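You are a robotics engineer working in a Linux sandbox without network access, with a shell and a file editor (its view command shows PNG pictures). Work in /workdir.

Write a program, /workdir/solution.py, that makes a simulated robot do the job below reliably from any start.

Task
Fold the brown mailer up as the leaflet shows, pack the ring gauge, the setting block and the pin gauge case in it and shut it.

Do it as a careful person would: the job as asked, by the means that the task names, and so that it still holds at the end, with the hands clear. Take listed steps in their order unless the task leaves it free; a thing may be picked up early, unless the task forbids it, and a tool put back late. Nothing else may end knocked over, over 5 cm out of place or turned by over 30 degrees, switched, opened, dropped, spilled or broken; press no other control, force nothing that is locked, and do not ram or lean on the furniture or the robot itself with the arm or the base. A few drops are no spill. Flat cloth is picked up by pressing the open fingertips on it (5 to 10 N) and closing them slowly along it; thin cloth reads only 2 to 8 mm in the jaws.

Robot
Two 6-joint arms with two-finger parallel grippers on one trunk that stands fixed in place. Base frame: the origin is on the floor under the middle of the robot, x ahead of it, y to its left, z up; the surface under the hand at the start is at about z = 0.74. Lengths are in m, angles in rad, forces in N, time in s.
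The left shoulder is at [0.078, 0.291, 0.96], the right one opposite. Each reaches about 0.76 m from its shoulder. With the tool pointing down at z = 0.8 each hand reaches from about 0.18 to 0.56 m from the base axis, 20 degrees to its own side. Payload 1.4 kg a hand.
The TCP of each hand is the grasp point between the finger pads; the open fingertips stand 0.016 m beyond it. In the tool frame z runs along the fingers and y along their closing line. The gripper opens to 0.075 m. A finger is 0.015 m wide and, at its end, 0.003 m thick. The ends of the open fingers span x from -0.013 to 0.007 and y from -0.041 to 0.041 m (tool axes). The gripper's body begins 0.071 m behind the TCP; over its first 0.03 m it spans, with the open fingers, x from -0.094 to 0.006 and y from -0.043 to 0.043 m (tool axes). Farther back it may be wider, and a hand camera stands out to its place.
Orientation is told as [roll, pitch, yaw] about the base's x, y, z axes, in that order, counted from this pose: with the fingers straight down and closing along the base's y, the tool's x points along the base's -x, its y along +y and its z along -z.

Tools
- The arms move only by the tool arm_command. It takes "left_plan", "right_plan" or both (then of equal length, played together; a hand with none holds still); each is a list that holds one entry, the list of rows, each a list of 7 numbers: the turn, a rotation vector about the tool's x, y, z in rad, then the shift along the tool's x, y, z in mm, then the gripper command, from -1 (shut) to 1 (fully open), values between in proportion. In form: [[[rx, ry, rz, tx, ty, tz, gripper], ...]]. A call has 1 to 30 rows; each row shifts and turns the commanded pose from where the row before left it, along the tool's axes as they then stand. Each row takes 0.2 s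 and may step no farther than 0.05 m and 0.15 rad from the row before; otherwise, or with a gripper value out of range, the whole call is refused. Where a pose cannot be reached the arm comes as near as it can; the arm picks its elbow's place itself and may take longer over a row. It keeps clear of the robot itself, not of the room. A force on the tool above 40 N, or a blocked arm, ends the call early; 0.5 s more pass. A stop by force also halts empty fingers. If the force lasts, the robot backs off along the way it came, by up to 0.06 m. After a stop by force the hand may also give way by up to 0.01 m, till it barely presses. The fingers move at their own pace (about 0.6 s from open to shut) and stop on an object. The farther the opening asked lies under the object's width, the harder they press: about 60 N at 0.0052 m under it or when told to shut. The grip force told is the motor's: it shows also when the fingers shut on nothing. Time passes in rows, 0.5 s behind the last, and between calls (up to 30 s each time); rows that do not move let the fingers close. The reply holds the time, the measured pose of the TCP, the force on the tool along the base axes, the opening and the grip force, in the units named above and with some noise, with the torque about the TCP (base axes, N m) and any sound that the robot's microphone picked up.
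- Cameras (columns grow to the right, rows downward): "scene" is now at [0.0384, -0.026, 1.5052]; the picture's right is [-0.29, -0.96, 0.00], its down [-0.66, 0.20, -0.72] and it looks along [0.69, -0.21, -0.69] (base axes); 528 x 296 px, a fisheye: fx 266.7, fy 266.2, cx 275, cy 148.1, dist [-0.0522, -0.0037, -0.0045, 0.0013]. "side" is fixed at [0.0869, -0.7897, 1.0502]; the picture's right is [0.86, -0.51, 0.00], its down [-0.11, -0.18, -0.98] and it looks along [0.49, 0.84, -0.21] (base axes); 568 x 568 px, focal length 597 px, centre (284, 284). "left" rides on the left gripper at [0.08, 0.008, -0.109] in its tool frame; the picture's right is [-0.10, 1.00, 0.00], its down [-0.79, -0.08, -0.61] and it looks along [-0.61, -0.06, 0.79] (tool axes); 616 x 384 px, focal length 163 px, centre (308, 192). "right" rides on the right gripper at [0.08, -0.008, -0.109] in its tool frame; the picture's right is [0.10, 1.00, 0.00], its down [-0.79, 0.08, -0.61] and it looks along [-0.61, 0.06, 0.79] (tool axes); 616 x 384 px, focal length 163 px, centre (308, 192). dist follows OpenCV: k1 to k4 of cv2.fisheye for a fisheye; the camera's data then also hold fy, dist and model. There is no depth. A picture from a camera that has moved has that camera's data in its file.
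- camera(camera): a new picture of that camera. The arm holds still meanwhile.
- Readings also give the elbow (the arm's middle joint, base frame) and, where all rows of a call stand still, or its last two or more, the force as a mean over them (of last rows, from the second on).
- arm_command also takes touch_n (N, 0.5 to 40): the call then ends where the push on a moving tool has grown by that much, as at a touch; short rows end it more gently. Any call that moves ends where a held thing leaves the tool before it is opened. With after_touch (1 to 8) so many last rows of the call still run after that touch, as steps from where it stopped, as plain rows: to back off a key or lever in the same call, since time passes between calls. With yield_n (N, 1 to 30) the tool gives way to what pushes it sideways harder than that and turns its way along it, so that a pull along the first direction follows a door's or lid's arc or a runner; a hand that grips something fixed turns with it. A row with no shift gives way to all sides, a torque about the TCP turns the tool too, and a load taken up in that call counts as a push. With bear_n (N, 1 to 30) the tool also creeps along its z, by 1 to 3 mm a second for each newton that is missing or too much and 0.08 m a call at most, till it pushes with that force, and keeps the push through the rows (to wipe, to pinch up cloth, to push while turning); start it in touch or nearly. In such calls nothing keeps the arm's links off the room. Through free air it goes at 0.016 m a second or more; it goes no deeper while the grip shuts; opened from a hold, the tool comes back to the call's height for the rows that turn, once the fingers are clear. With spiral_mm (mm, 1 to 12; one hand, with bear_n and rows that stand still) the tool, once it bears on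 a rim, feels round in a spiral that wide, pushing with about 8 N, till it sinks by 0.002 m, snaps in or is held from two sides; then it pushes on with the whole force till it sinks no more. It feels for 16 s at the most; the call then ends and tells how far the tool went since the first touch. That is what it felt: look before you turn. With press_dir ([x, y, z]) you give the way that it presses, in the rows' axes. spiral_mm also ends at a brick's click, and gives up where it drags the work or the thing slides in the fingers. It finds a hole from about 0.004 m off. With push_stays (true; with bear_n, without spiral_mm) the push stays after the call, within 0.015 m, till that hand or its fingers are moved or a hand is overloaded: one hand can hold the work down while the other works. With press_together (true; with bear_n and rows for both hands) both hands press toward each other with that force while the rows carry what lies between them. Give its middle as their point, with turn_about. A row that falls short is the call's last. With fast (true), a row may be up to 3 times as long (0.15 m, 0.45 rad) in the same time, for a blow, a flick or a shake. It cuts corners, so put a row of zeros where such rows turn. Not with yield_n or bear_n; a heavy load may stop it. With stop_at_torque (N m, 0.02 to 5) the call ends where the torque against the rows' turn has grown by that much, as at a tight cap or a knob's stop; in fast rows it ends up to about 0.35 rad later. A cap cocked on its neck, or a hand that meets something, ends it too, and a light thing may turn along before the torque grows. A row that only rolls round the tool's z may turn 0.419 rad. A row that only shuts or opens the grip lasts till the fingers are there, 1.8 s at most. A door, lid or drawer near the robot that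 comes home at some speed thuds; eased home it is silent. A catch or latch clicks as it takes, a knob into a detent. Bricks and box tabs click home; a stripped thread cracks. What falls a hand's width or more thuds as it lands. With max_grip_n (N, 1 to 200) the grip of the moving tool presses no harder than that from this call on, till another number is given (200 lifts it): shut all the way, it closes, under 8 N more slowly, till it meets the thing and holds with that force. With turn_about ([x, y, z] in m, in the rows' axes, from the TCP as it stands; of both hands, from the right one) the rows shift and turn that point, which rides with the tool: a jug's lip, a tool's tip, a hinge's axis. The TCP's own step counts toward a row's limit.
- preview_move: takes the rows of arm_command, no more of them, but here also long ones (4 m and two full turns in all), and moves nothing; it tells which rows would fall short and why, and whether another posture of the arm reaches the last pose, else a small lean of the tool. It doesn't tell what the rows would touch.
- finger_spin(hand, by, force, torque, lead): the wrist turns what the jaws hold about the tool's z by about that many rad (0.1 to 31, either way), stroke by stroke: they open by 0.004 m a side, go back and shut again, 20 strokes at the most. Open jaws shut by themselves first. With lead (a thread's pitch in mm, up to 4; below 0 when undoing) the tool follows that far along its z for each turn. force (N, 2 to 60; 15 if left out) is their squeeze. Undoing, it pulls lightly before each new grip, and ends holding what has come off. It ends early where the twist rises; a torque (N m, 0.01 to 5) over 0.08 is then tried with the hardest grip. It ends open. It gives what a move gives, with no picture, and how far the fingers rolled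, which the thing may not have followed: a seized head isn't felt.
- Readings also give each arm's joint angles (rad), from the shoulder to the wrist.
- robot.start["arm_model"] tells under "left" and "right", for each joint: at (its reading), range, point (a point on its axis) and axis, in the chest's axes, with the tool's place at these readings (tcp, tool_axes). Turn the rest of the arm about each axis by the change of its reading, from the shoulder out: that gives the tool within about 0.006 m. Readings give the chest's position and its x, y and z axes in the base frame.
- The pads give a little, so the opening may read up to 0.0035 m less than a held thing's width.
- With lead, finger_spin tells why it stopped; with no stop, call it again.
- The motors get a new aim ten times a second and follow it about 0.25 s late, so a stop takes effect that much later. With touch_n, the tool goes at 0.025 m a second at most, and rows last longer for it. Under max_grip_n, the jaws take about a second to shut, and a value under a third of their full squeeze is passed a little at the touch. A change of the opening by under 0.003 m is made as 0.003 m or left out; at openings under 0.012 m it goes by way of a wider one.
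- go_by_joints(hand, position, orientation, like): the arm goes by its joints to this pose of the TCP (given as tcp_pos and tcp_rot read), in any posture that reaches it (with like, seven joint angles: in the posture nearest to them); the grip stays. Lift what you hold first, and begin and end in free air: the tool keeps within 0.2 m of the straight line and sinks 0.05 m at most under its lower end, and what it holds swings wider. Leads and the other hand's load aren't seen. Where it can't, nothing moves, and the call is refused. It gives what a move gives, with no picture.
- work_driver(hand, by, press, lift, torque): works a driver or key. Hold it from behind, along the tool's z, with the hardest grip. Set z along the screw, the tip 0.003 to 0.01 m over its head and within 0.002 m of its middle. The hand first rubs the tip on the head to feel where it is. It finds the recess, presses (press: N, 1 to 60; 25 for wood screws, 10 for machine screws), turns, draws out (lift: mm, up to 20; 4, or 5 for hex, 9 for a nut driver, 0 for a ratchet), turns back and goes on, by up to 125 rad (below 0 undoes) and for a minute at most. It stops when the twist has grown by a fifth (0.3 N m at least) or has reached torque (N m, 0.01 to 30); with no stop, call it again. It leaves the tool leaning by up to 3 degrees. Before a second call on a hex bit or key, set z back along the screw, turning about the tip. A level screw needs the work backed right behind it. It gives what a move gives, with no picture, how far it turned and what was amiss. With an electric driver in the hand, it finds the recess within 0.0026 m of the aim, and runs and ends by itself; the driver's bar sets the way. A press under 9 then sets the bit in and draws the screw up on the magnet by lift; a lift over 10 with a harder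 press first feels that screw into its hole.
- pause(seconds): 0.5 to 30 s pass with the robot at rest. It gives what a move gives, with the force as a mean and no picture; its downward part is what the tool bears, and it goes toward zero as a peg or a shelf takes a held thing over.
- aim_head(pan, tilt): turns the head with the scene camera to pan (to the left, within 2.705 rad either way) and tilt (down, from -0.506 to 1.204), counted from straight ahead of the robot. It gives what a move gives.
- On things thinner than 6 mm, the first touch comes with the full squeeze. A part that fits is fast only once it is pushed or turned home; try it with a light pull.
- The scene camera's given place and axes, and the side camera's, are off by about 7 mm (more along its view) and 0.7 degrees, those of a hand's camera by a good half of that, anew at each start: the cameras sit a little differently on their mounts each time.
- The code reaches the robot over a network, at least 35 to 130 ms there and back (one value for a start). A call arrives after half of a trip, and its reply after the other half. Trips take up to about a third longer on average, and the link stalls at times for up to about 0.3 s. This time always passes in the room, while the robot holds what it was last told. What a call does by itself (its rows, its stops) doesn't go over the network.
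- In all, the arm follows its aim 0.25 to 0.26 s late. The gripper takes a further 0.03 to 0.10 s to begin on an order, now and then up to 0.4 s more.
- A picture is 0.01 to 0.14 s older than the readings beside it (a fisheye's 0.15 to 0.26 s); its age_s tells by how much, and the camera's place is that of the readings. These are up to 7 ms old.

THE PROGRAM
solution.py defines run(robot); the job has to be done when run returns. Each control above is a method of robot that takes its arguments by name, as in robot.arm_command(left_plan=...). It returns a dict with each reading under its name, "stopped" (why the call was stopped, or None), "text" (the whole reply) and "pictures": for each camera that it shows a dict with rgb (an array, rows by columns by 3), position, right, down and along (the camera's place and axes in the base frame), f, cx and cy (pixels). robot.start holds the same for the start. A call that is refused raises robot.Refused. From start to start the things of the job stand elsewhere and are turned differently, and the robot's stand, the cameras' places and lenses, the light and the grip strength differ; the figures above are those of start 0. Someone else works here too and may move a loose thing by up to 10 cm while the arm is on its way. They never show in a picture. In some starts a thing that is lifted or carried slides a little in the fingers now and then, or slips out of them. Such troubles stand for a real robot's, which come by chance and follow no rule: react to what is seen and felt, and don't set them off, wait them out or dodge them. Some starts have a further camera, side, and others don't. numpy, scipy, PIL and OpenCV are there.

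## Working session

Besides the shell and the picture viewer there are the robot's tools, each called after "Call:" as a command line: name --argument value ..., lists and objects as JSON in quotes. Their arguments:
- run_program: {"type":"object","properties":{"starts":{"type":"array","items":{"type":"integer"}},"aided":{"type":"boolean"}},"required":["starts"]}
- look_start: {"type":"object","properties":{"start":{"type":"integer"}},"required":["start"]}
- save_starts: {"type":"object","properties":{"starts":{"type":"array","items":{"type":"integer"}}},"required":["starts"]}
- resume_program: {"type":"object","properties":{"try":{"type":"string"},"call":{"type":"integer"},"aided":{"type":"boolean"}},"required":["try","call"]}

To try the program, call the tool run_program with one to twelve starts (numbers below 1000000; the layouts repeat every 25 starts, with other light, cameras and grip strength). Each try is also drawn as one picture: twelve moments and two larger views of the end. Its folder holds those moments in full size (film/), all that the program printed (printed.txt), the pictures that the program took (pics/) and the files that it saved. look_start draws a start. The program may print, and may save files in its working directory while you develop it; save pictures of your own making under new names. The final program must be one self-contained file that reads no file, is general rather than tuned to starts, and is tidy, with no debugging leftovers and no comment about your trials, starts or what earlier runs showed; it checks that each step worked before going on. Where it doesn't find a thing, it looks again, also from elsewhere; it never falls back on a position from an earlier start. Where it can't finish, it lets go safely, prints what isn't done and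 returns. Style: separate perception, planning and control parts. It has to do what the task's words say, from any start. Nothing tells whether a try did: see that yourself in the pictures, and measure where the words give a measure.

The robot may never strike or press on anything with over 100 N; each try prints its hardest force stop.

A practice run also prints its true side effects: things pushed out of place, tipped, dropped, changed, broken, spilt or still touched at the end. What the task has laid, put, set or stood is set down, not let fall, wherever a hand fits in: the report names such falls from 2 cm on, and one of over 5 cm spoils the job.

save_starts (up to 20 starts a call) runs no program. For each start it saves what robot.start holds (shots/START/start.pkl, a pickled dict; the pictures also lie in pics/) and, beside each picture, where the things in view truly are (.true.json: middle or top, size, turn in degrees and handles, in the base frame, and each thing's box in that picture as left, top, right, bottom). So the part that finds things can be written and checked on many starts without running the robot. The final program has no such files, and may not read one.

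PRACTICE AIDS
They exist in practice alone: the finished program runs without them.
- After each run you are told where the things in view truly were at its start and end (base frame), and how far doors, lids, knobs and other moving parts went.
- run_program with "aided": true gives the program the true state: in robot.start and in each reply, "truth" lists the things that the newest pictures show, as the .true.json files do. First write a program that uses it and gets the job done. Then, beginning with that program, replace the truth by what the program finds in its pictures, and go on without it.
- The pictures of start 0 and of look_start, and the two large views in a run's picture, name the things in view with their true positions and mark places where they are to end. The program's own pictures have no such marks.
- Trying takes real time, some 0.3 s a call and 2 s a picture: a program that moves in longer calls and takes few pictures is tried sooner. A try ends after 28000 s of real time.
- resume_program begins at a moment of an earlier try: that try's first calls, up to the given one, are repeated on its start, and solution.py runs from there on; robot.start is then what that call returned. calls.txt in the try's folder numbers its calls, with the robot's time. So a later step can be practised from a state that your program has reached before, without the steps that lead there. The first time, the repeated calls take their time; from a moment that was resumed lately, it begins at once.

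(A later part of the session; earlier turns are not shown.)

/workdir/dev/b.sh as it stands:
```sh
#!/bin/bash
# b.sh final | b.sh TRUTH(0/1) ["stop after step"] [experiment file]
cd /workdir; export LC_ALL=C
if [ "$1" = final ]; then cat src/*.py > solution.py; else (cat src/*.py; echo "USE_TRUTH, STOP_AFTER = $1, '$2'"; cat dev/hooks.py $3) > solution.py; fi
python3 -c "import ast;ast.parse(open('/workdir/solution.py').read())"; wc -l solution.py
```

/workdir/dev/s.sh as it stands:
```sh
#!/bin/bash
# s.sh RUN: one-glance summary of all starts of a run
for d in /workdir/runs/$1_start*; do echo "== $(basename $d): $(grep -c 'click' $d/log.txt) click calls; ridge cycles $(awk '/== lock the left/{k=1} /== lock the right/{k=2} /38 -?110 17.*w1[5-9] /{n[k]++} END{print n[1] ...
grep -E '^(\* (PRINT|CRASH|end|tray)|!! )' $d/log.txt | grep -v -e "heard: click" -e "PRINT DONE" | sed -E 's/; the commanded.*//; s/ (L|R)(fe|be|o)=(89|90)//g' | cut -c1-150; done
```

Call:
run_program --starts '[35,36,37,38,40,41]' --aided true

```text
start 35: the program ran to its end; ended at 1039 s after 522 calls; force stops 1, the hardest at 40 N; side effects: none; picture: runs/113_start35/film.png
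truly, at the start (base frame, m): brown mailer middle [0.293, 0.013, 0.741], turned -104.0 degrees; ring gauge middle [0.48, 0.149, 0.748], turned -7.0 degrees; brown mailer inside top [0.297, 0.012, 0.743], turned -104.0 degrees; setting block middle [0.461, 0.264, 0.748], turned -179.0 degrees; pin gauge case middle [0.285, -0.409, 0.748], turned 144.0 degrees; brown mailer right outer wall middle [0.26, -0.123, 0.741], turned to -0.0 degrees (shut 90.0, open 0.0); brown mailer right back ear middle [0.357, -0.133, 0.741], turned to 0.0 degrees (shut 90.0, open 0.0); brown mailer right wall top middle [0.251, -0.161, 0.741], turned to 0.0 degrees (shut 90.0, open 0.0); brown mailer right inner wall middle [0.242, -0.2, 0.741], turned to 0.0 degrees (shut 90.0, open 0.0); brown mailer back wall middle [0.389, -0.01, 0.741], turned to -0.0 degrees (shut 90.0, open 0.0); brown mailer right front ear middle [0.169, -0.088, 0.741], turned to -0.0 degrees (shut 90.0, open 0.0); brown mailer right lid wing middle [0.454, -0.148, 0.741], turned to 0.0 degrees (shut 90.0, open 0.0); brown mailer front wall middle [0.198, 0.036, 0.741], turned to 0.0 degrees (shut 90.0, open 0.0); brown mailer lid middle [0.482, -0.032, 0.741], turned to -0.0 degrees (shut 90.0, open 0.0); brown mailer left inner wall middle [0.344, 0.226, 0.741], turned to 0.0 degrees (shut 90.0, open 0.0); brown mailer left back ear middle [0.417, 0.115, 0.741], turned to 0.0 degrees (shut 90.0, open 0.0)
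truly, at the end (base frame, m): brown mailer middle [0.378, 0.0, 0.741], turned -92.0 degrees; ring gauge middle [0.375, 0.05, 0.751], turned -5.0 degrees; brown mailer inside top [0.382, 0.0, 0.743], turned -92.0 degrees; setting block middle [0.381, -0.002, 0.751], turned 179.0 degrees; pin gauge case middle [0.377, -0.048, 0.751], turned 178.0 degrees; brown mailer left wall top middle [0.382, 0.1, 0.815], turned to 90.3 degrees (shut 90.0, open 0.0); brown mailer right wall top middle [0.375, -0.1, 0.814], turned to 92.7 degrees (shut 90.0, open 0.0); brown mailer left outer wall middle [0.382, 0.103, 0.778], turned to 89.6 degrees (shut 90.0, open 0.0); brown mailer right outer wall middle [0.375, -0.104, 0.778], turned to 89.6 degrees (shut 90.0, open 0.0); brown mailer left inner wall middle [0.382, 0.096, 0.779], turned to 89.2 degrees (shut 90.0, open 0.0); brown mailer left lid wing middle [0.383, 0.092, 0.785], turned to 89.3 degrees (shut 90.0, open 0.0); brown mailer left front ear middle [0.348, 0.101, 0.777], turned to 89.5 degrees (shut 90.0, open 0.0); brown mailer left back ear middle [0.415, 0.099, 0.776], turned to 89.6 degrees (shut 90.0, open 0.0); brown mailer right inner wall middle [0.375, -0.096, 0.778], turned to 86.7 degrees (shut 90.0, open 0.0); brown mailer right lid wing middle [0.377, -0.09, 0.785], turned to 95.2 degrees (shut 90.0, open 0.0); brown mailer right back ear middle [0.408, -0.101, 0.776], turned to 89.6 degrees (shut 90.0, open 0.0)
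truly, parts that move: brown mailer right outer wall turns from 90 (shut) to 0 (open) degrees: -0 at the start, -4.1 to 90.3 on the way, 89.6 at the end; brown mailer right back ear turns from 90 (shut) to 0 (open) degrees: 0 at the start, -25.8 to 172 on the way, 89.6 at the end; brown mailer right wall top turns from 90 (shut) to 0 (open) degrees: 0 at the start, -0.8 to 99.6 on the way, 92.7 at the end; brown mailer right inner wall turns from 90 (shut) to 0 (open) degrees: 0 at the start, 0 to 104.2 on the way, 86.7 at the end; brown mailer back wall turns from 90 (shut) to 0 (open) degrees: -0 at the start, -0 to 146.8 on the way, 90.7 at the end; brown mailer right front ear turns from 90 (shut) to 0 (open) degrees: -0 at the start, -18.4 to 172 on the way, 89.5 at the end; brown mailer right lid wing turns from 90 (shut) to 0 (open) degrees: 0 at the start, -3.9 to 172 on the way, 95.2 at the end; brown mailer front wall turns from 90 (shut) to 0 (open) degrees: 0 at the start, 0 to 144.5 on the way, 89.3 at the end
Trying again: a move fell short: stopped in row 3 (right hand): the force on the tool passed its limit at 40 N (the readings are from after the stop); the commanded pose is now the measured one
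Trying again: the pin gauge case slipped out of the fingers
DONE

start 36: the program ran to its end; ended at 932 s after 464 calls; force stops 0; side effects: none; picture: runs/113_start36/film.png
truly, at the start (base frame, m): brown mailer middle [0.269, -0.123, 0.741], turned -81.0 degrees; ring gauge middle [0.284, 0.201, 0.748], turned 103.0 degrees; brown mailer inside top [0.273, -0.123, 0.743], turned -81.0 degrees; setting block middle [0.534, 0.247, 0.748], turned 56.0 degrees; pin gauge case middle [0.467, -0.393, 0.748], turned 156.0 degrees; brown mailer left back ear middle [0.344, 0.019, 0.741], turned to 0.0 degrees (shut 90.0, open 0.0); brown mailer right back ear middle [0.386, -0.233, 0.741], turned to 0.0 degrees (shut 90.0, open 0.0); brown mailer right outer wall middle [0.292, -0.261, 0.741], turned to -0.0 degrees (shut 90.0, open 0.0); brown mailer left wall top middle [0.24, 0.054, 0.741], turned to 0.0 degrees (shut 90.0, open 0.0); brown mailer left outer wall middle [0.246, 0.015, 0.741], turned to 0.0 degrees (shut 90.0, open 0.0); brown mailer left inner wall middle [0.234, 0.093, 0.741], turned to 0.0 degrees (shut 90.0, open 0.0); brown mailer right wall top middle [0.299, -0.301, 0.741], turned to 0.0 degrees (shut 90.0, open 0.0); brown mailer back wall middle [0.366, -0.107, 0.741], turned to -0.0 degrees (shut 90.0, open 0.0); brown mailer left lid wing middle [0.442, 0.026, 0.741], turned to 0.0 degrees (shut 90.0, open 0.0); brown mailer right inner wall middle [0.305, -0.339, 0.741], turned to 0.0 degrees (shut 90.0, open 0.0); brown mailer right lid wing middle [0.481, -0.209, 0.741], turned to 0.0 degrees (shut 90.0, open 0.0)
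truly, at the end (base frame, m): brown mailer middle [0.388, -0.02, 0.741], turned -90.0 degrees; ring gauge middle [0.388, 0.028, 0.751], turned 12.0 degrees; brown mailer inside top [0.392, -0.02, 0.743], turned -90.0 degrees; setting block middle [0.382, -0.024, 0.751], turned 0.0 degrees; brown mailer right wall top middle [0.388, -0.121, 0.814], turned to 92.8 degrees (shut 90.0, open 0.0); brown mailer left wall top middle [0.388, 0.08, 0.815], turned to 88.2 degrees (shut 90.0, open 0.0); brown mailer right outer wall middle [0.388, -0.124, 0.778], turned to 89.6 degrees (shut 90.0, open 0.0); brown mailer left outer wall middle [0.388, 0.083, 0.778], turned to 89.6 degrees (shut 90.0, open 0.0); brown mailer right front ear middle [0.354, -0.121, 0.777], turned to 89.6 degrees (shut 90.0, open 0.0); brown mailer right inner wall middle [0.388, -0.117, 0.778], turned to 86.7 degrees (shut 90.0, open 0.0); brown mailer right lid wing middle [0.39, -0.11, 0.785], turned to 95.4 degrees (shut 90.0, open 0.0); brown mailer right back ear middle [0.422, -0.12, 0.776], turned to 89.6 degrees (shut 90.0, open 0.0); brown mailer left inner wall middle [0.388, 0.076, 0.779], turned to 91.2 degrees (shut 90.0, open 0.0); brown mailer left lid wing middle [0.389, 0.072, 0.785], turned to 89.3 degrees (shut 90.0, open 0.0); brown mailer left back ear middle [0.421, 0.08, 0.776], turned to 89.6 degrees (shut 90.0, open 0.0); brown mailer left front ear middle [0.354, 0.08, 0.777], turned to 89.6 degrees (shut 90.0, open 0.0)
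truly, parts that move: brown mailer left back ear turns from 90 (shut) to 0 (open) degrees: 0 at the start, -27.8 to 172 on the way, 89.6 at the end; brown mailer right back ear turns from 90 (shut) to 0 (open) degrees: 0 at the start, -27.8 to 172 on the way, 89.6 at the end; brown mailer right outer wall turns from 90 (shut) to 0 (open) degrees: -0 at the start, -3.4 to 90.3 on the way, 89.6 at the end; brown mailer left wall top turns from 90 (shut) to 0 (open) degrees: 0 at the start, -0.7 to 90.9 on the way, 88.2 at the end; brown mailer left outer wall turns from 90 (shut) to 0 (open) degrees: 0 at the start, 0 to 90.3 on the way, 89.6 at the end; brown mailer left inner wall turns from 90 (shut) to 0 (open) degrees: 0 at the start, -0.1 to 110.5 on the way, 91.2 at the end; brown mailer right wall top turns from 90 (shut) to 0 (open) degrees: 0 at the start, -1 to 99.7 on the way, 92.8 at the end; brown mailer back wall turns from 90 (shut) to 0 (open) degrees: -0 at the start, -0.1 to 147.6 on the way, 90.7 at the end
DONE

start 37: the program ran to its end; ended at 994 s after 477 calls; force stops 1, the hardest at 40 N; side effects: none; picture: runs/113_start37/film.png
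truly, at the start (base frame, m): brown mailer middle [0.433, 0.038, 0.741], turned -91.0 degrees; ring gauge middle [0.609, 0.238, 0.748], turned 157.0 degrees; brown mailer inside top [0.437, 0.038, 0.743], turned -91.0 degrees; setting block middle [0.328, 0.373, 0.748], turned 63.0 degrees; pin gauge case middle [0.402, -0.363, 0.748], turned -133.0 degrees; brown mailer left front ear middle [0.339, 0.168, 0.741], turned to -0.0 degrees (shut 90.0, open 0.0); brown mailer left wall top middle [0.437, 0.218, 0.741], turned to 0.0 degrees (shut 90.0, open 0.0); brown mailer left inner wall middle [0.437, 0.257, 0.741], turned to 0.0 degrees (shut 90.0, open 0.0); brown mailer left outer wall middle [0.436, 0.178, 0.741], turned to 0.0 degrees (shut 90.0, open 0.0); brown mailer right front ear middle [0.333, -0.087, 0.741], turned to -0.0 degrees (shut 90.0, open 0.0); brown mailer front wall middle [0.335, 0.04, 0.741], turned to 0.0 degrees (shut 90.0, open 0.0); brown mailer right outer wall middle [0.43, -0.102, 0.741], turned to -0.0 degrees (shut 90.0, open 0.0); brown mailer left back ear middle [0.532, 0.164, 0.741], turned to 0.0 degrees (shut 90.0, open 0.0); brown mailer right wall top middle [0.429, -0.142, 0.741], turned to 0.0 degrees (shut 90.0, open 0.0); brown mailer right inner wall middle [0.428, -0.181, 0.741], turned to 0.0 degrees (shut 90.0, open 0.0); brown mailer back wall middle [0.531, 0.036, 0.741], turned to -0.0 degrees (shut 90.0, open 0.0)
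truly, at the end (base frame, m): brown mailer middle [0.393, 0.005, 0.741], turned -91.0 degrees; ring gauge middle [0.386, 0.053, 0.751], turned 160.0 degrees; brown mailer inside top [0.397, 0.005, 0.743], turned -91.0 degrees; setting block middle [0.395, 0.003, 0.751], turned -1.0 degrees; pin gauge case middle [0.392, -0.045, 0.751], turned -179.0 degrees; brown mailer left wall top middle [0.394, 0.105, 0.815], turned to 85.3 degrees (shut 90.0, open 0.0); brown mailer right wall top middle [0.392, -0.095, 0.814], turned to 91.6 degrees (shut 90.0, open 0.0); brown mailer left outer wall middle [0.394, 0.109, 0.778], turned to 89.6 degrees (shut 90.0, open 0.0); brown mailer left inner wall middle [0.394, 0.102, 0.779], turned to 94.2 degrees (shut 90.0, open 0.0); brown mailer left front ear middle [0.36, 0.106, 0.777], turned to 89.6 degrees (shut 90.0, open 0.0); brown mailer left lid wing middle [0.395, 0.098, 0.785], turned to 89.2 degrees (shut 90.0, open 0.0); brown mailer right outer wall middle [0.392, -0.098, 0.778], turned to 89.6 degrees (shut 90.0, open 0.0); brown mailer left back ear middle [0.427, 0.105, 0.776], turned to 89.6 degrees (shut 90.0, open 0.0); brown mailer right front ear middle [0.358, -0.095, 0.777], turned to 89.6 degrees (shut 90.0, open 0.0); brown mailer right inner wall middle [0.392, -0.091, 0.778], turned to 87.9 degrees (shut 90.0, open 0.0); brown mailer right back ear middle [0.425, -0.095, 0.776], turned to 89.6 degrees (shut 90.0, open 0.0)
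truly, parts that move: brown mailer left front ear turns from 90 (shut) to 0 (open) degrees: -0 at the start, -19.3 to 172 on the way, 89.6 at the end; brown mailer left wall top turns from 90 (shut) to 0 (open) degrees: 0 at the start, -0.8 to 87.7 on the way, 85.3 at the end; brown mailer left inner wall turns from 90 (shut) to 0 (open) degrees: 0 at the start, 0 to 122.1 on the way, 94.2 at the end; brown mailer left outer wall turns from 90 (shut) to 0 (open) degrees: 0 at the start, -0.2 to 90.4 on the way, 89.6 at the end; brown mailer right front ear turns from 90 (shut) to 0 (open) degrees: -0 at the start, -19.3 to 172 on the way, 89.6 at the end; brown mailer front wall turns from 90 (shut) to 0 (open) degrees: 0 at the start, 0 to 144.9 on the way, 89.4 at the end; brown mailer right outer wall turns from 90 (shut) to 0 (open) degrees: -0 at the start, -3.4 to 90.4 on the way, 89.6 at the end; brown mailer left back ear turns from 90 (shut) to 0 (open) degrees: 0 at the start, -26.9 to 172 on the way, 89.6 at the end
Trying again: a move fell short: stopped in row 7 (right hand): the force on the tool passed its limit at 40 N (the readings are from after the stop); the commanded pose is now the measured one
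DONE

start 38: the program ran to its end; ended at 985 s after 485 calls; force stops 0; side effects: none; picture: runs/113_start38/film.png
truly, at the start (base frame, m): brown mailer middle [0.347, -0.122, 0.741], turned -59.0 degrees; ring gauge middle [0.39, 0.222, 0.748], turned 10.0 degrees; brown mailer inside top [0.35, -0.12, 0.743], turned -59.0 degrees; setting block middle [0.577, 0.155, 0.748], turned -33.0 degrees; pin gauge case middle [0.522, -0.357, 0.748], turned 54.0 degrees; brown mailer right front ear middle [0.329, -0.281, 0.741], turned to -0.0 degrees (shut 90.0, open 0.0); brown mailer left wall top middle [0.255, 0.032, 0.741], turned to 0.0 degrees (shut 90.0, open 0.0); brown mailer left inner wall middle [0.235, 0.066, 0.741], turned to 0.0 degrees (shut 90.0, open 0.0); brown mailer front wall middle [0.263, -0.172, 0.741], turned to 0.0 degrees (shut 90.0, open 0.0); brown mailer left outer wall middle [0.275, -0.002, 0.741], turned to -0.0 degrees (shut 90.0, open 0.0); brown mailer right outer wall middle [0.418, -0.243, 0.741], turned to -0.0 degrees (shut 90.0, open 0.0); brown mailer left back ear middle [0.364, 0.037, 0.741], turned to 0.0 degrees (shut 90.0, open 0.0); brown mailer right wall top middle [0.439, -0.277, 0.741], turned to 0.0 degrees (shut 90.0, open 0.0); brown mailer left front ear middle [0.198, -0.062, 0.741], turned to -0.0 degrees (shut 90.0, open 0.0); brown mailer right inner wall middle [0.459, -0.311, 0.741], turned to 0.0 degrees (shut 90.0, open 0.0); brown mailer right back ear middle [0.495, -0.182, 0.741], turned to 0.0 degrees (shut 90.0, open 0.0)
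truly, at the end (base frame, m): brown mailer middle [0.38, 0.001, 0.741], turned -90.0 degrees; ring gauge middle [0.374, 0.047, 0.751], turned 18.0 degrees; brown mailer inside top [0.384, 0.001, 0.743], turned -90.0 degrees; setting block middle [0.376, -0.004, 0.751], turned 2.0 degrees; pin gauge case middle [0.377, -0.053, 0.751], turned 1.0 degrees; brown mailer left wall top middle [0.38, 0.101, 0.814], turned to 91.7 degrees (shut 90.0, open 0.0); brown mailer right wall top middle [0.38, -0.1, 0.814], turned to 92.8 degrees (shut 90.0, open 0.0); brown mailer left outer wall middle [0.38, 0.104, 0.778], turned to 89.6 degrees (shut 90.0, open 0.0); brown mailer right outer wall middle [0.38, -0.103, 0.778], turned to 89.6 degrees (shut 90.0, open 0.0); brown mailer left front ear middle [0.345, 0.101, 0.777], turned to 89.6 degrees (shut 90.0, open 0.0); brown mailer left inner wall middle [0.38, 0.097, 0.778], turned to 87.7 degrees (shut 90.0, open 0.0); brown mailer left lid wing middle [0.381, 0.093, 0.785], turned to 89.3 degrees (shut 90.0, open 0.0); brown mailer right inner wall middle [0.38, -0.096, 0.778], turned to 86.6 degrees (shut 90.0, open 0.0); brown mailer left back ear middle [0.413, 0.101, 0.776], turned to 89.6 degrees (shut 90.0, open 0.0); brown mailer right lid wing middle [0.382, -0.089, 0.785], turned to 95.0 degrees (shut 90.0, open 0.0); brown mailer right back ear middle [0.414, -0.099, 0.776], turned to 89.6 degrees (shut 90.0, open 0.0)
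truly, parts that move: brown mailer right front ear turns from 90 (shut) to 0 (open) degrees: -0 at the start, -17.4 to 172 on the way, 89.5 at the end; brown mailer left wall top turns from 90 (shut) to 0 (open) degrees: 0 at the start, -0.7 to 94.1 on the way, 91.7 at the end; brown mailer left inner wall turns from 90 (shut) to 0 (open) degrees: 0 at the start, 0 to 110.6 on the way, 87.7 at the end; brown mailer front wall turns from 90 (shut) to 0 (open) degrees: 0 at the start, 0 to 144.1 on the way, 89.4 at the end; brown mailer left outer wall turns from 90 (shut) to 0 (open) degrees: -0 at the start, -0.5 to 90.3 on the way, 89.6 at the end; brown mailer right outer wall turns from 90 (shut) to 0 (open) degrees: -0 at the start, -4.1 to 90.3 on the way, 89.6 at the end; brown mailer left back ear turns from 90 (shut) to 0 (open) degrees: 0 at the start, -26.6 to 172 on the way, 89.6 at the end; brown mailer right wall top turns from 90 (shut) to 0 (open) degrees: 0 at the start, -1 to 99.7 on the way, 92.8 at the end
DONE

start 40: the program ran to its end; ended at 946 s after 464 calls; force stops 0; side effects: none; picture: runs/113_start40/film.png
truly, at the start (base frame, m): brown mailer middle [0.351, -0.077, 0.741], turned -97.0 degrees; ring gauge middle [0.504, 0.277, 0.748], turned -145.0 degrees; brown mailer inside top [0.355, -0.078, 0.743], turned -97.0 degrees; setting block middle [0.526, 0.12, 0.748], turned 124.0 degrees; pin gauge case middle [0.555, -0.374, 0.748], turned 104.0 degrees; brown mailer left wall top middle [0.374, 0.101, 0.741], turned to 0.0 degrees (shut 90.0, open 0.0); brown mailer left outer wall middle [0.369, 0.062, 0.741], turned to 0.0 degrees (shut 90.0, open 0.0); brown mailer left inner wall middle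 [0.379, 0.14, 0.741], turned to 0.0 degrees (shut 90.0, open 0.0); brown mailer left front ear middle [0.272, 0.062, 0.741], turned to -0.0 degrees (shut 90.0, open 0.0); brown mailer left back ear middle [0.464, 0.037, 0.741], turned to 0.0 degrees (shut 90.0, open 0.0); brown mailer right front ear middle [0.239, -0.191, 0.741], turned to -0.0 degrees (shut 90.0, open 0.0); brown mailer right outer wall middle [0.333, -0.216, 0.741], turned to -0.0 degrees (shut 90.0, open 0.0); brown mailer front wall middle [0.254, -0.065, 0.741], turned to 0.0 degrees (shut 90.0, open 0.0); brown mailer right wall top middle [0.328, -0.256, 0.741], turned to 0.0 degrees (shut 90.0, open 0.0); brown mailer right back ear middle [0.431, -0.216, 0.741], turned to 0.0 degrees (shut 90.0, open 0.0); brown mailer right inner wall middle [0.323, -0.294, 0.741], turned to 0.0 degrees (shut 90.0, open 0.0)
truly, at the end (base frame, m): brown mailer middle [0.407, -0.004, 0.741], turned -98.0 degrees; ring gauge middle [0.408, 0.045, 0.751], turned -144.0 degrees; brown mailer inside top [0.41, -0.005, 0.743], turned -98.0 degrees; setting block middle [0.399, -0.006, 0.751], turned 172.0 degrees; pin gauge case middle [0.393, -0.052, 0.751], turned 172.0 degrees; brown mailer left wall top middle [0.421, 0.095, 0.815], turned to 86.7 degrees (shut 90.0, open 0.0); brown mailer right wall top middle [0.392, -0.103, 0.814], turned to 90.6 degrees (shut 90.0, open 0.0); brown mailer left outer wall middle [0.421, 0.099, 0.778], turned to 89.6 degrees (shut 90.0, open 0.0); brown mailer left front ear middle [0.387, 0.1, 0.777], turned to 89.6 degrees (shut 90.0, open 0.0); brown mailer right outer wall middle [0.392, -0.106, 0.778], turned to 89.6 degrees (shut 90.0, open 0.0); brown mailer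 left inner wall middle [0.42, 0.091, 0.779], turned to 92.7 degrees (shut 90.0, open 0.0); brown mailer left lid wing middle [0.421, 0.087, 0.785], turned to 89.2 degrees (shut 90.0, open 0.0); brown mailer left back ear middle [0.454, 0.09, 0.776], turned to 89.6 degrees (shut 90.0, open 0.0); brown mailer right front ear middle [0.359, -0.098, 0.777], turned to 89.6 degrees (shut 90.0, open 0.0); brown mailer right inner wall middle [0.393, -0.099, 0.778], turned to 88.9 degrees (shut 90.0, open 0.0); brown mailer right back ear middle [0.425, -0.108, 0.776], turned to 89.6 degrees (shut 90.0, open 0.0)
truly, parts that move: brown mailer left wall top turns from 90 (shut) to 0 (open) degrees: 0 at the start, -0.7 to 89.5 on the way, 86.7 at the end; brown mailer left outer wall turns from 90 (shut) to 0 (open) degrees: 0 at the start, 0 to 90.3 on the way, 89.6 at the end; brown mailer left inner wall turns from 90 (shut) to 0 (open) degrees: 0 at the start, 0 to 115.7 on the way, 92.7 at the end; brown mailer left front ear turns from 90 (shut) to 0 (open) degrees: -0 at the start, -19 to 172 on the way, 89.6 at the end; brown mailer left back ear turns from 90 (shut) to 0 (open) degrees: 0 at the start, -25.4 to 172 on the way, 89.6 at the end; brown mailer right front ear turns from 90 (shut) to 0 (open) degrees: -0 at the start, -19 to 172 on the way, 89.6 at the end; brown mailer right outer wall turns from 90 (shut) to 0 (open) degrees: -0 at the start, -4.3 to 90.3 on the way, 89.6 at the end; brown mailer front wall turns from 90 (shut) to 0 (open) degrees: 0 at the start, 0 to 144.7 on the way, 89.4 at the end
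DONE

start 41: the program ran to its end; ended at 1033 s after 492 calls; force stops 0; side effects: none; picture: runs/113_start41/film.png
truly, at the start (base frame, m): brown mailer middle [0.319, -0.098, 0.741], turned -83.0 degrees; ring gauge middle [0.524, 0.288, 0.748], turned 7.0 degrees; brown mailer inside top [0.323, -0.097, 0.743], turned -83.0 degrees; setting block middle [0.594, 0.107, 0.748], turned 158.0 degrees; pin gauge case middle [0.521, -0.351, 0.748], turned -48.0 degrees; brown mailer right outer wall middle [0.336, -0.237, 0.741], turned to -0.0 degrees (shut 90.0, open 0.0); brown mailer right wall top middle [0.341, -0.276, 0.741], turned to 0.0 degrees (shut 90.0, open 0.0); brown mailer right front ear middle [0.239, -0.236, 0.741], turned to -0.0 degrees (shut 90.0, open 0.0); brown mailer left inner wall middle [0.292, 0.12, 0.741], turned to 0.0 degrees (shut 90.0, open 0.0); brown mailer right inner wall middle [0.346, -0.315, 0.741], turned to 0.0 degrees (shut 90.0, open 0.0); brown mailer left wall top middle [0.297, 0.081, 0.741], turned to 0.0 degrees (shut 90.0, open 0.0); brown mailer right back ear middle [0.431, -0.213, 0.741], turned to 0.0 degrees (shut 90.0, open 0.0); brown mailer left outer wall middle [0.302, 0.041, 0.741], turned to 0.0 degrees (shut 90.0, open 0.0); brown mailer front wall middle [0.222, -0.11, 0.741], turned to 0.0 degrees (shut 90.0, open 0.0); brown mailer left back ear middle [0.399, 0.041, 0.741], turned to 0.0 degrees (shut 90.0, open 0.0); brown mailer back wall middle [0.416, -0.086, 0.741], turned to -0.0 degrees (shut 90.0, open 0.0)
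truly, at the end (base frame, m): brown mailer middle [0.387, -0.009, 0.741], turned -86.0 degrees; ring gauge middle [0.383, 0.041, 0.751], turned 17.0 degrees; brown mailer inside top [0.391, -0.009, 0.743], turned -86.0 degrees; setting block middle [0.383, -0.011, 0.751], turned -177.0 degrees; pin gauge case middle [0.388, -0.061, 0.751], turned 4.0 degrees; brown mailer right wall top middle [0.393, -0.109, 0.814], turned to 91.4 degrees (shut 90.0, open 0.0); brown mailer left wall top middle [0.381, 0.091, 0.815], turned to 88.1 degrees (shut 90.0, open 0.0); brown mailer right outer wall middle [0.394, -0.112, 0.778], turned to 89.6 degrees (shut 90.0, open 0.0); brown mailer left outer wall middle [0.381, 0.094, 0.778], turned to 89.6 degrees (shut 90.0, open 0.0); brown mailer right front ear middle [0.359, -0.111, 0.777], turned to 89.6 degrees (shut 90.0, open 0.0); brown mailer right inner wall middle [0.393, -0.105, 0.778], turned to 88.1 degrees (shut 90.0, open 0.0); brown mailer left inner wall middle [0.381, 0.087, 0.779], turned to 91.4 degrees (shut 90.0, open 0.0); brown mailer left lid wing middle [0.383, 0.083, 0.785], turned to 89.3 degrees (shut 90.0, open 0.0); brown mailer left front ear middle [0.347, 0.089, 0.777], turned to 89.6 degrees (shut 90.0, open 0.0); brown mailer right lid wing middle [0.394, -0.098, 0.785], turned to 95.3 degrees (shut 90.0, open 0.0); brown mailer right back ear middle [0.427, -0.107, 0.776], turned to 89.6 degrees (shut 90.0, open 0.0)
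truly, parts that move: brown mailer right outer wall turns from 90 (shut) to 0 (open) degrees: -0 at the start, -4.4 to 90.3 on the way, 89.6 at the end; brown mailer right wall top turns from 90 (shut) to 0 (open) degrees: 0 at the start, -0.9 to 99.7 on the way, 91.4 at the end; brown mailer right front ear turns from 90 (shut) to 0 (open) degrees: -0 at the start, -19.1 to 172 on the way, 89.6 at the end; brown mailer left inner wall turns from 90 (shut) to 0 (open) degrees: 0 at the start, 0 to 122.3 on the way, 91.4 at the end; brown mailer right inner wall turns from 90 (shut) to 0 (open) degrees: 0 at the start, 0 to 111 on the way, 88.1 at the end; brown mailer left wall top turns from 90 (shut) to 0 (open) degrees: 0 at the start, -0.8 to 91 on the way, 88.1 at the end; brown mailer right back ear turns from 90 (shut) to 0 (open) degrees: 0 at the start, -27.1 to 172 on the way, 89.6 at the end; brown mailer left outer wall turns from 90 (shut) to 0 (open) degrees: 0 at the start, -0.3 to 90.4 on the way, 89.6 at the end
DONE
```

```bash
cd /workdir && dev/b.sh final && wc -l solution.py && cp solution.py dev/final_113.py && dev/s.sh 113 | head -150
```

```text
1924 solution.py
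1924 solution.py
== 113_start35: 2 click calls; ridge cycles 2,1
!! #112 ['stopped in row 3 (right hand): the force on the tool passed its limit at 40 N (the readings are from after the stop)
* PRINT Trying again: a move fell short: stopped in row 3 (right hand): the force on the tool passed its limit at 40 N (the readings are from after th
* tray scene setting block (8 -1 2) true (2 1 179)
* tray scene ring gauge (-2 49 2) true (-5 49 -3)
!! #441 ['stopped in row 2 (right hand): the held thing left the tool
* PRINT Trying again: the pin gauge case slipped out of the fingers
* tray scene pin gauge case (5 -52 2) true (1 -48 179)
* end 522 F=89 B=91 Lid=92 Li=89 Rt=93 Ri=87 Rw=95 Lt=90 Lw=89 T=88
== 113_start36: 2 click calls; ridge cycles 1,
* tray scene setting block (1 -4 -6) true (-5 -4 0)
* tray scene ring gauge (8 48 2) true (0 48 12)
* tray scene pin gauge case (2 -58 10) true (0 -54 -176)
* end 464 B=91 Lt=88 Li=91 Lw=89 Rt=93 Ri=87 Rw=95 F=89 Lid=92 T=88
== 113_start37: 2 click calls; ridge cycles 2,2
!! #101 ['stopped in row 7 (right hand): the force on the tool passed its limit at 40 N (the readings are from after the stop)
* PRINT Trying again: a move fell short: stopped in row 7 (right hand): the force on the tool passed its limit at 40 N (the readings are from after th
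* tray scene setting block (6 -5 0) true (2 -4 0)
* tray scene ring gauge (-2 45 0) true (-6 47 160)
* tray scene pin gauge case (4 -53 2) true (0 -49 -179)
* end 477 F=89 B=91 Lt=85 Li=94 Rt=92 Ri=88 Lid=92 Lw=89 Rw=95 T=88
== 113_start38: 2 click calls; ridge cycles 3,
* tray scene setting block (4 -4 -2) true (-3 -3 1)
* tray scene ring gauge (1 47 0) true (-5 47 17)
* tray scene pin gauge case (16 -57 1) true (-3 -52 1)
* end 485 F=89 Lt=92 Li=88 Rt=93 Ri=87 B=91 Lw=89 Rw=95 Lid=92 T=88
== 113_start40: 2 click calls; ridge cycles 2,1
* tray scene setting block (2 -2 173) true (-6 -3 179)
* tray scene ring gauge (3 48 4) true (-4 49 -137)
* tray scene pin gauge case (17 -52 1) true (-5 -49 180)
!! #453 ['stopped in row 4 (right hand): the held thing left the tool
* end 464 F=89 Lt=87 Li=93 Rt=91 Ri=89 B=91 Rw=96 Lw=89 Lid=92 T=88
== 113_start41: 2 click calls; ridge cycles 2,1
* tray scene setting block (2 -1 4) true (-4 -1 -180)
* tray scene ring gauge (4 49 0) true (-1 50 13)
* tray scene pin gauge case (4 -51 -1) true (-2 -52 1)
!! #456 ['stopped in row 20 (right hand): the held thing left the tool
* end 492 F=89 B=91 Lt=88 Li=91 Rt=91 Ri=88 Rw=95 Lid=92 Lw=89 T=88
```

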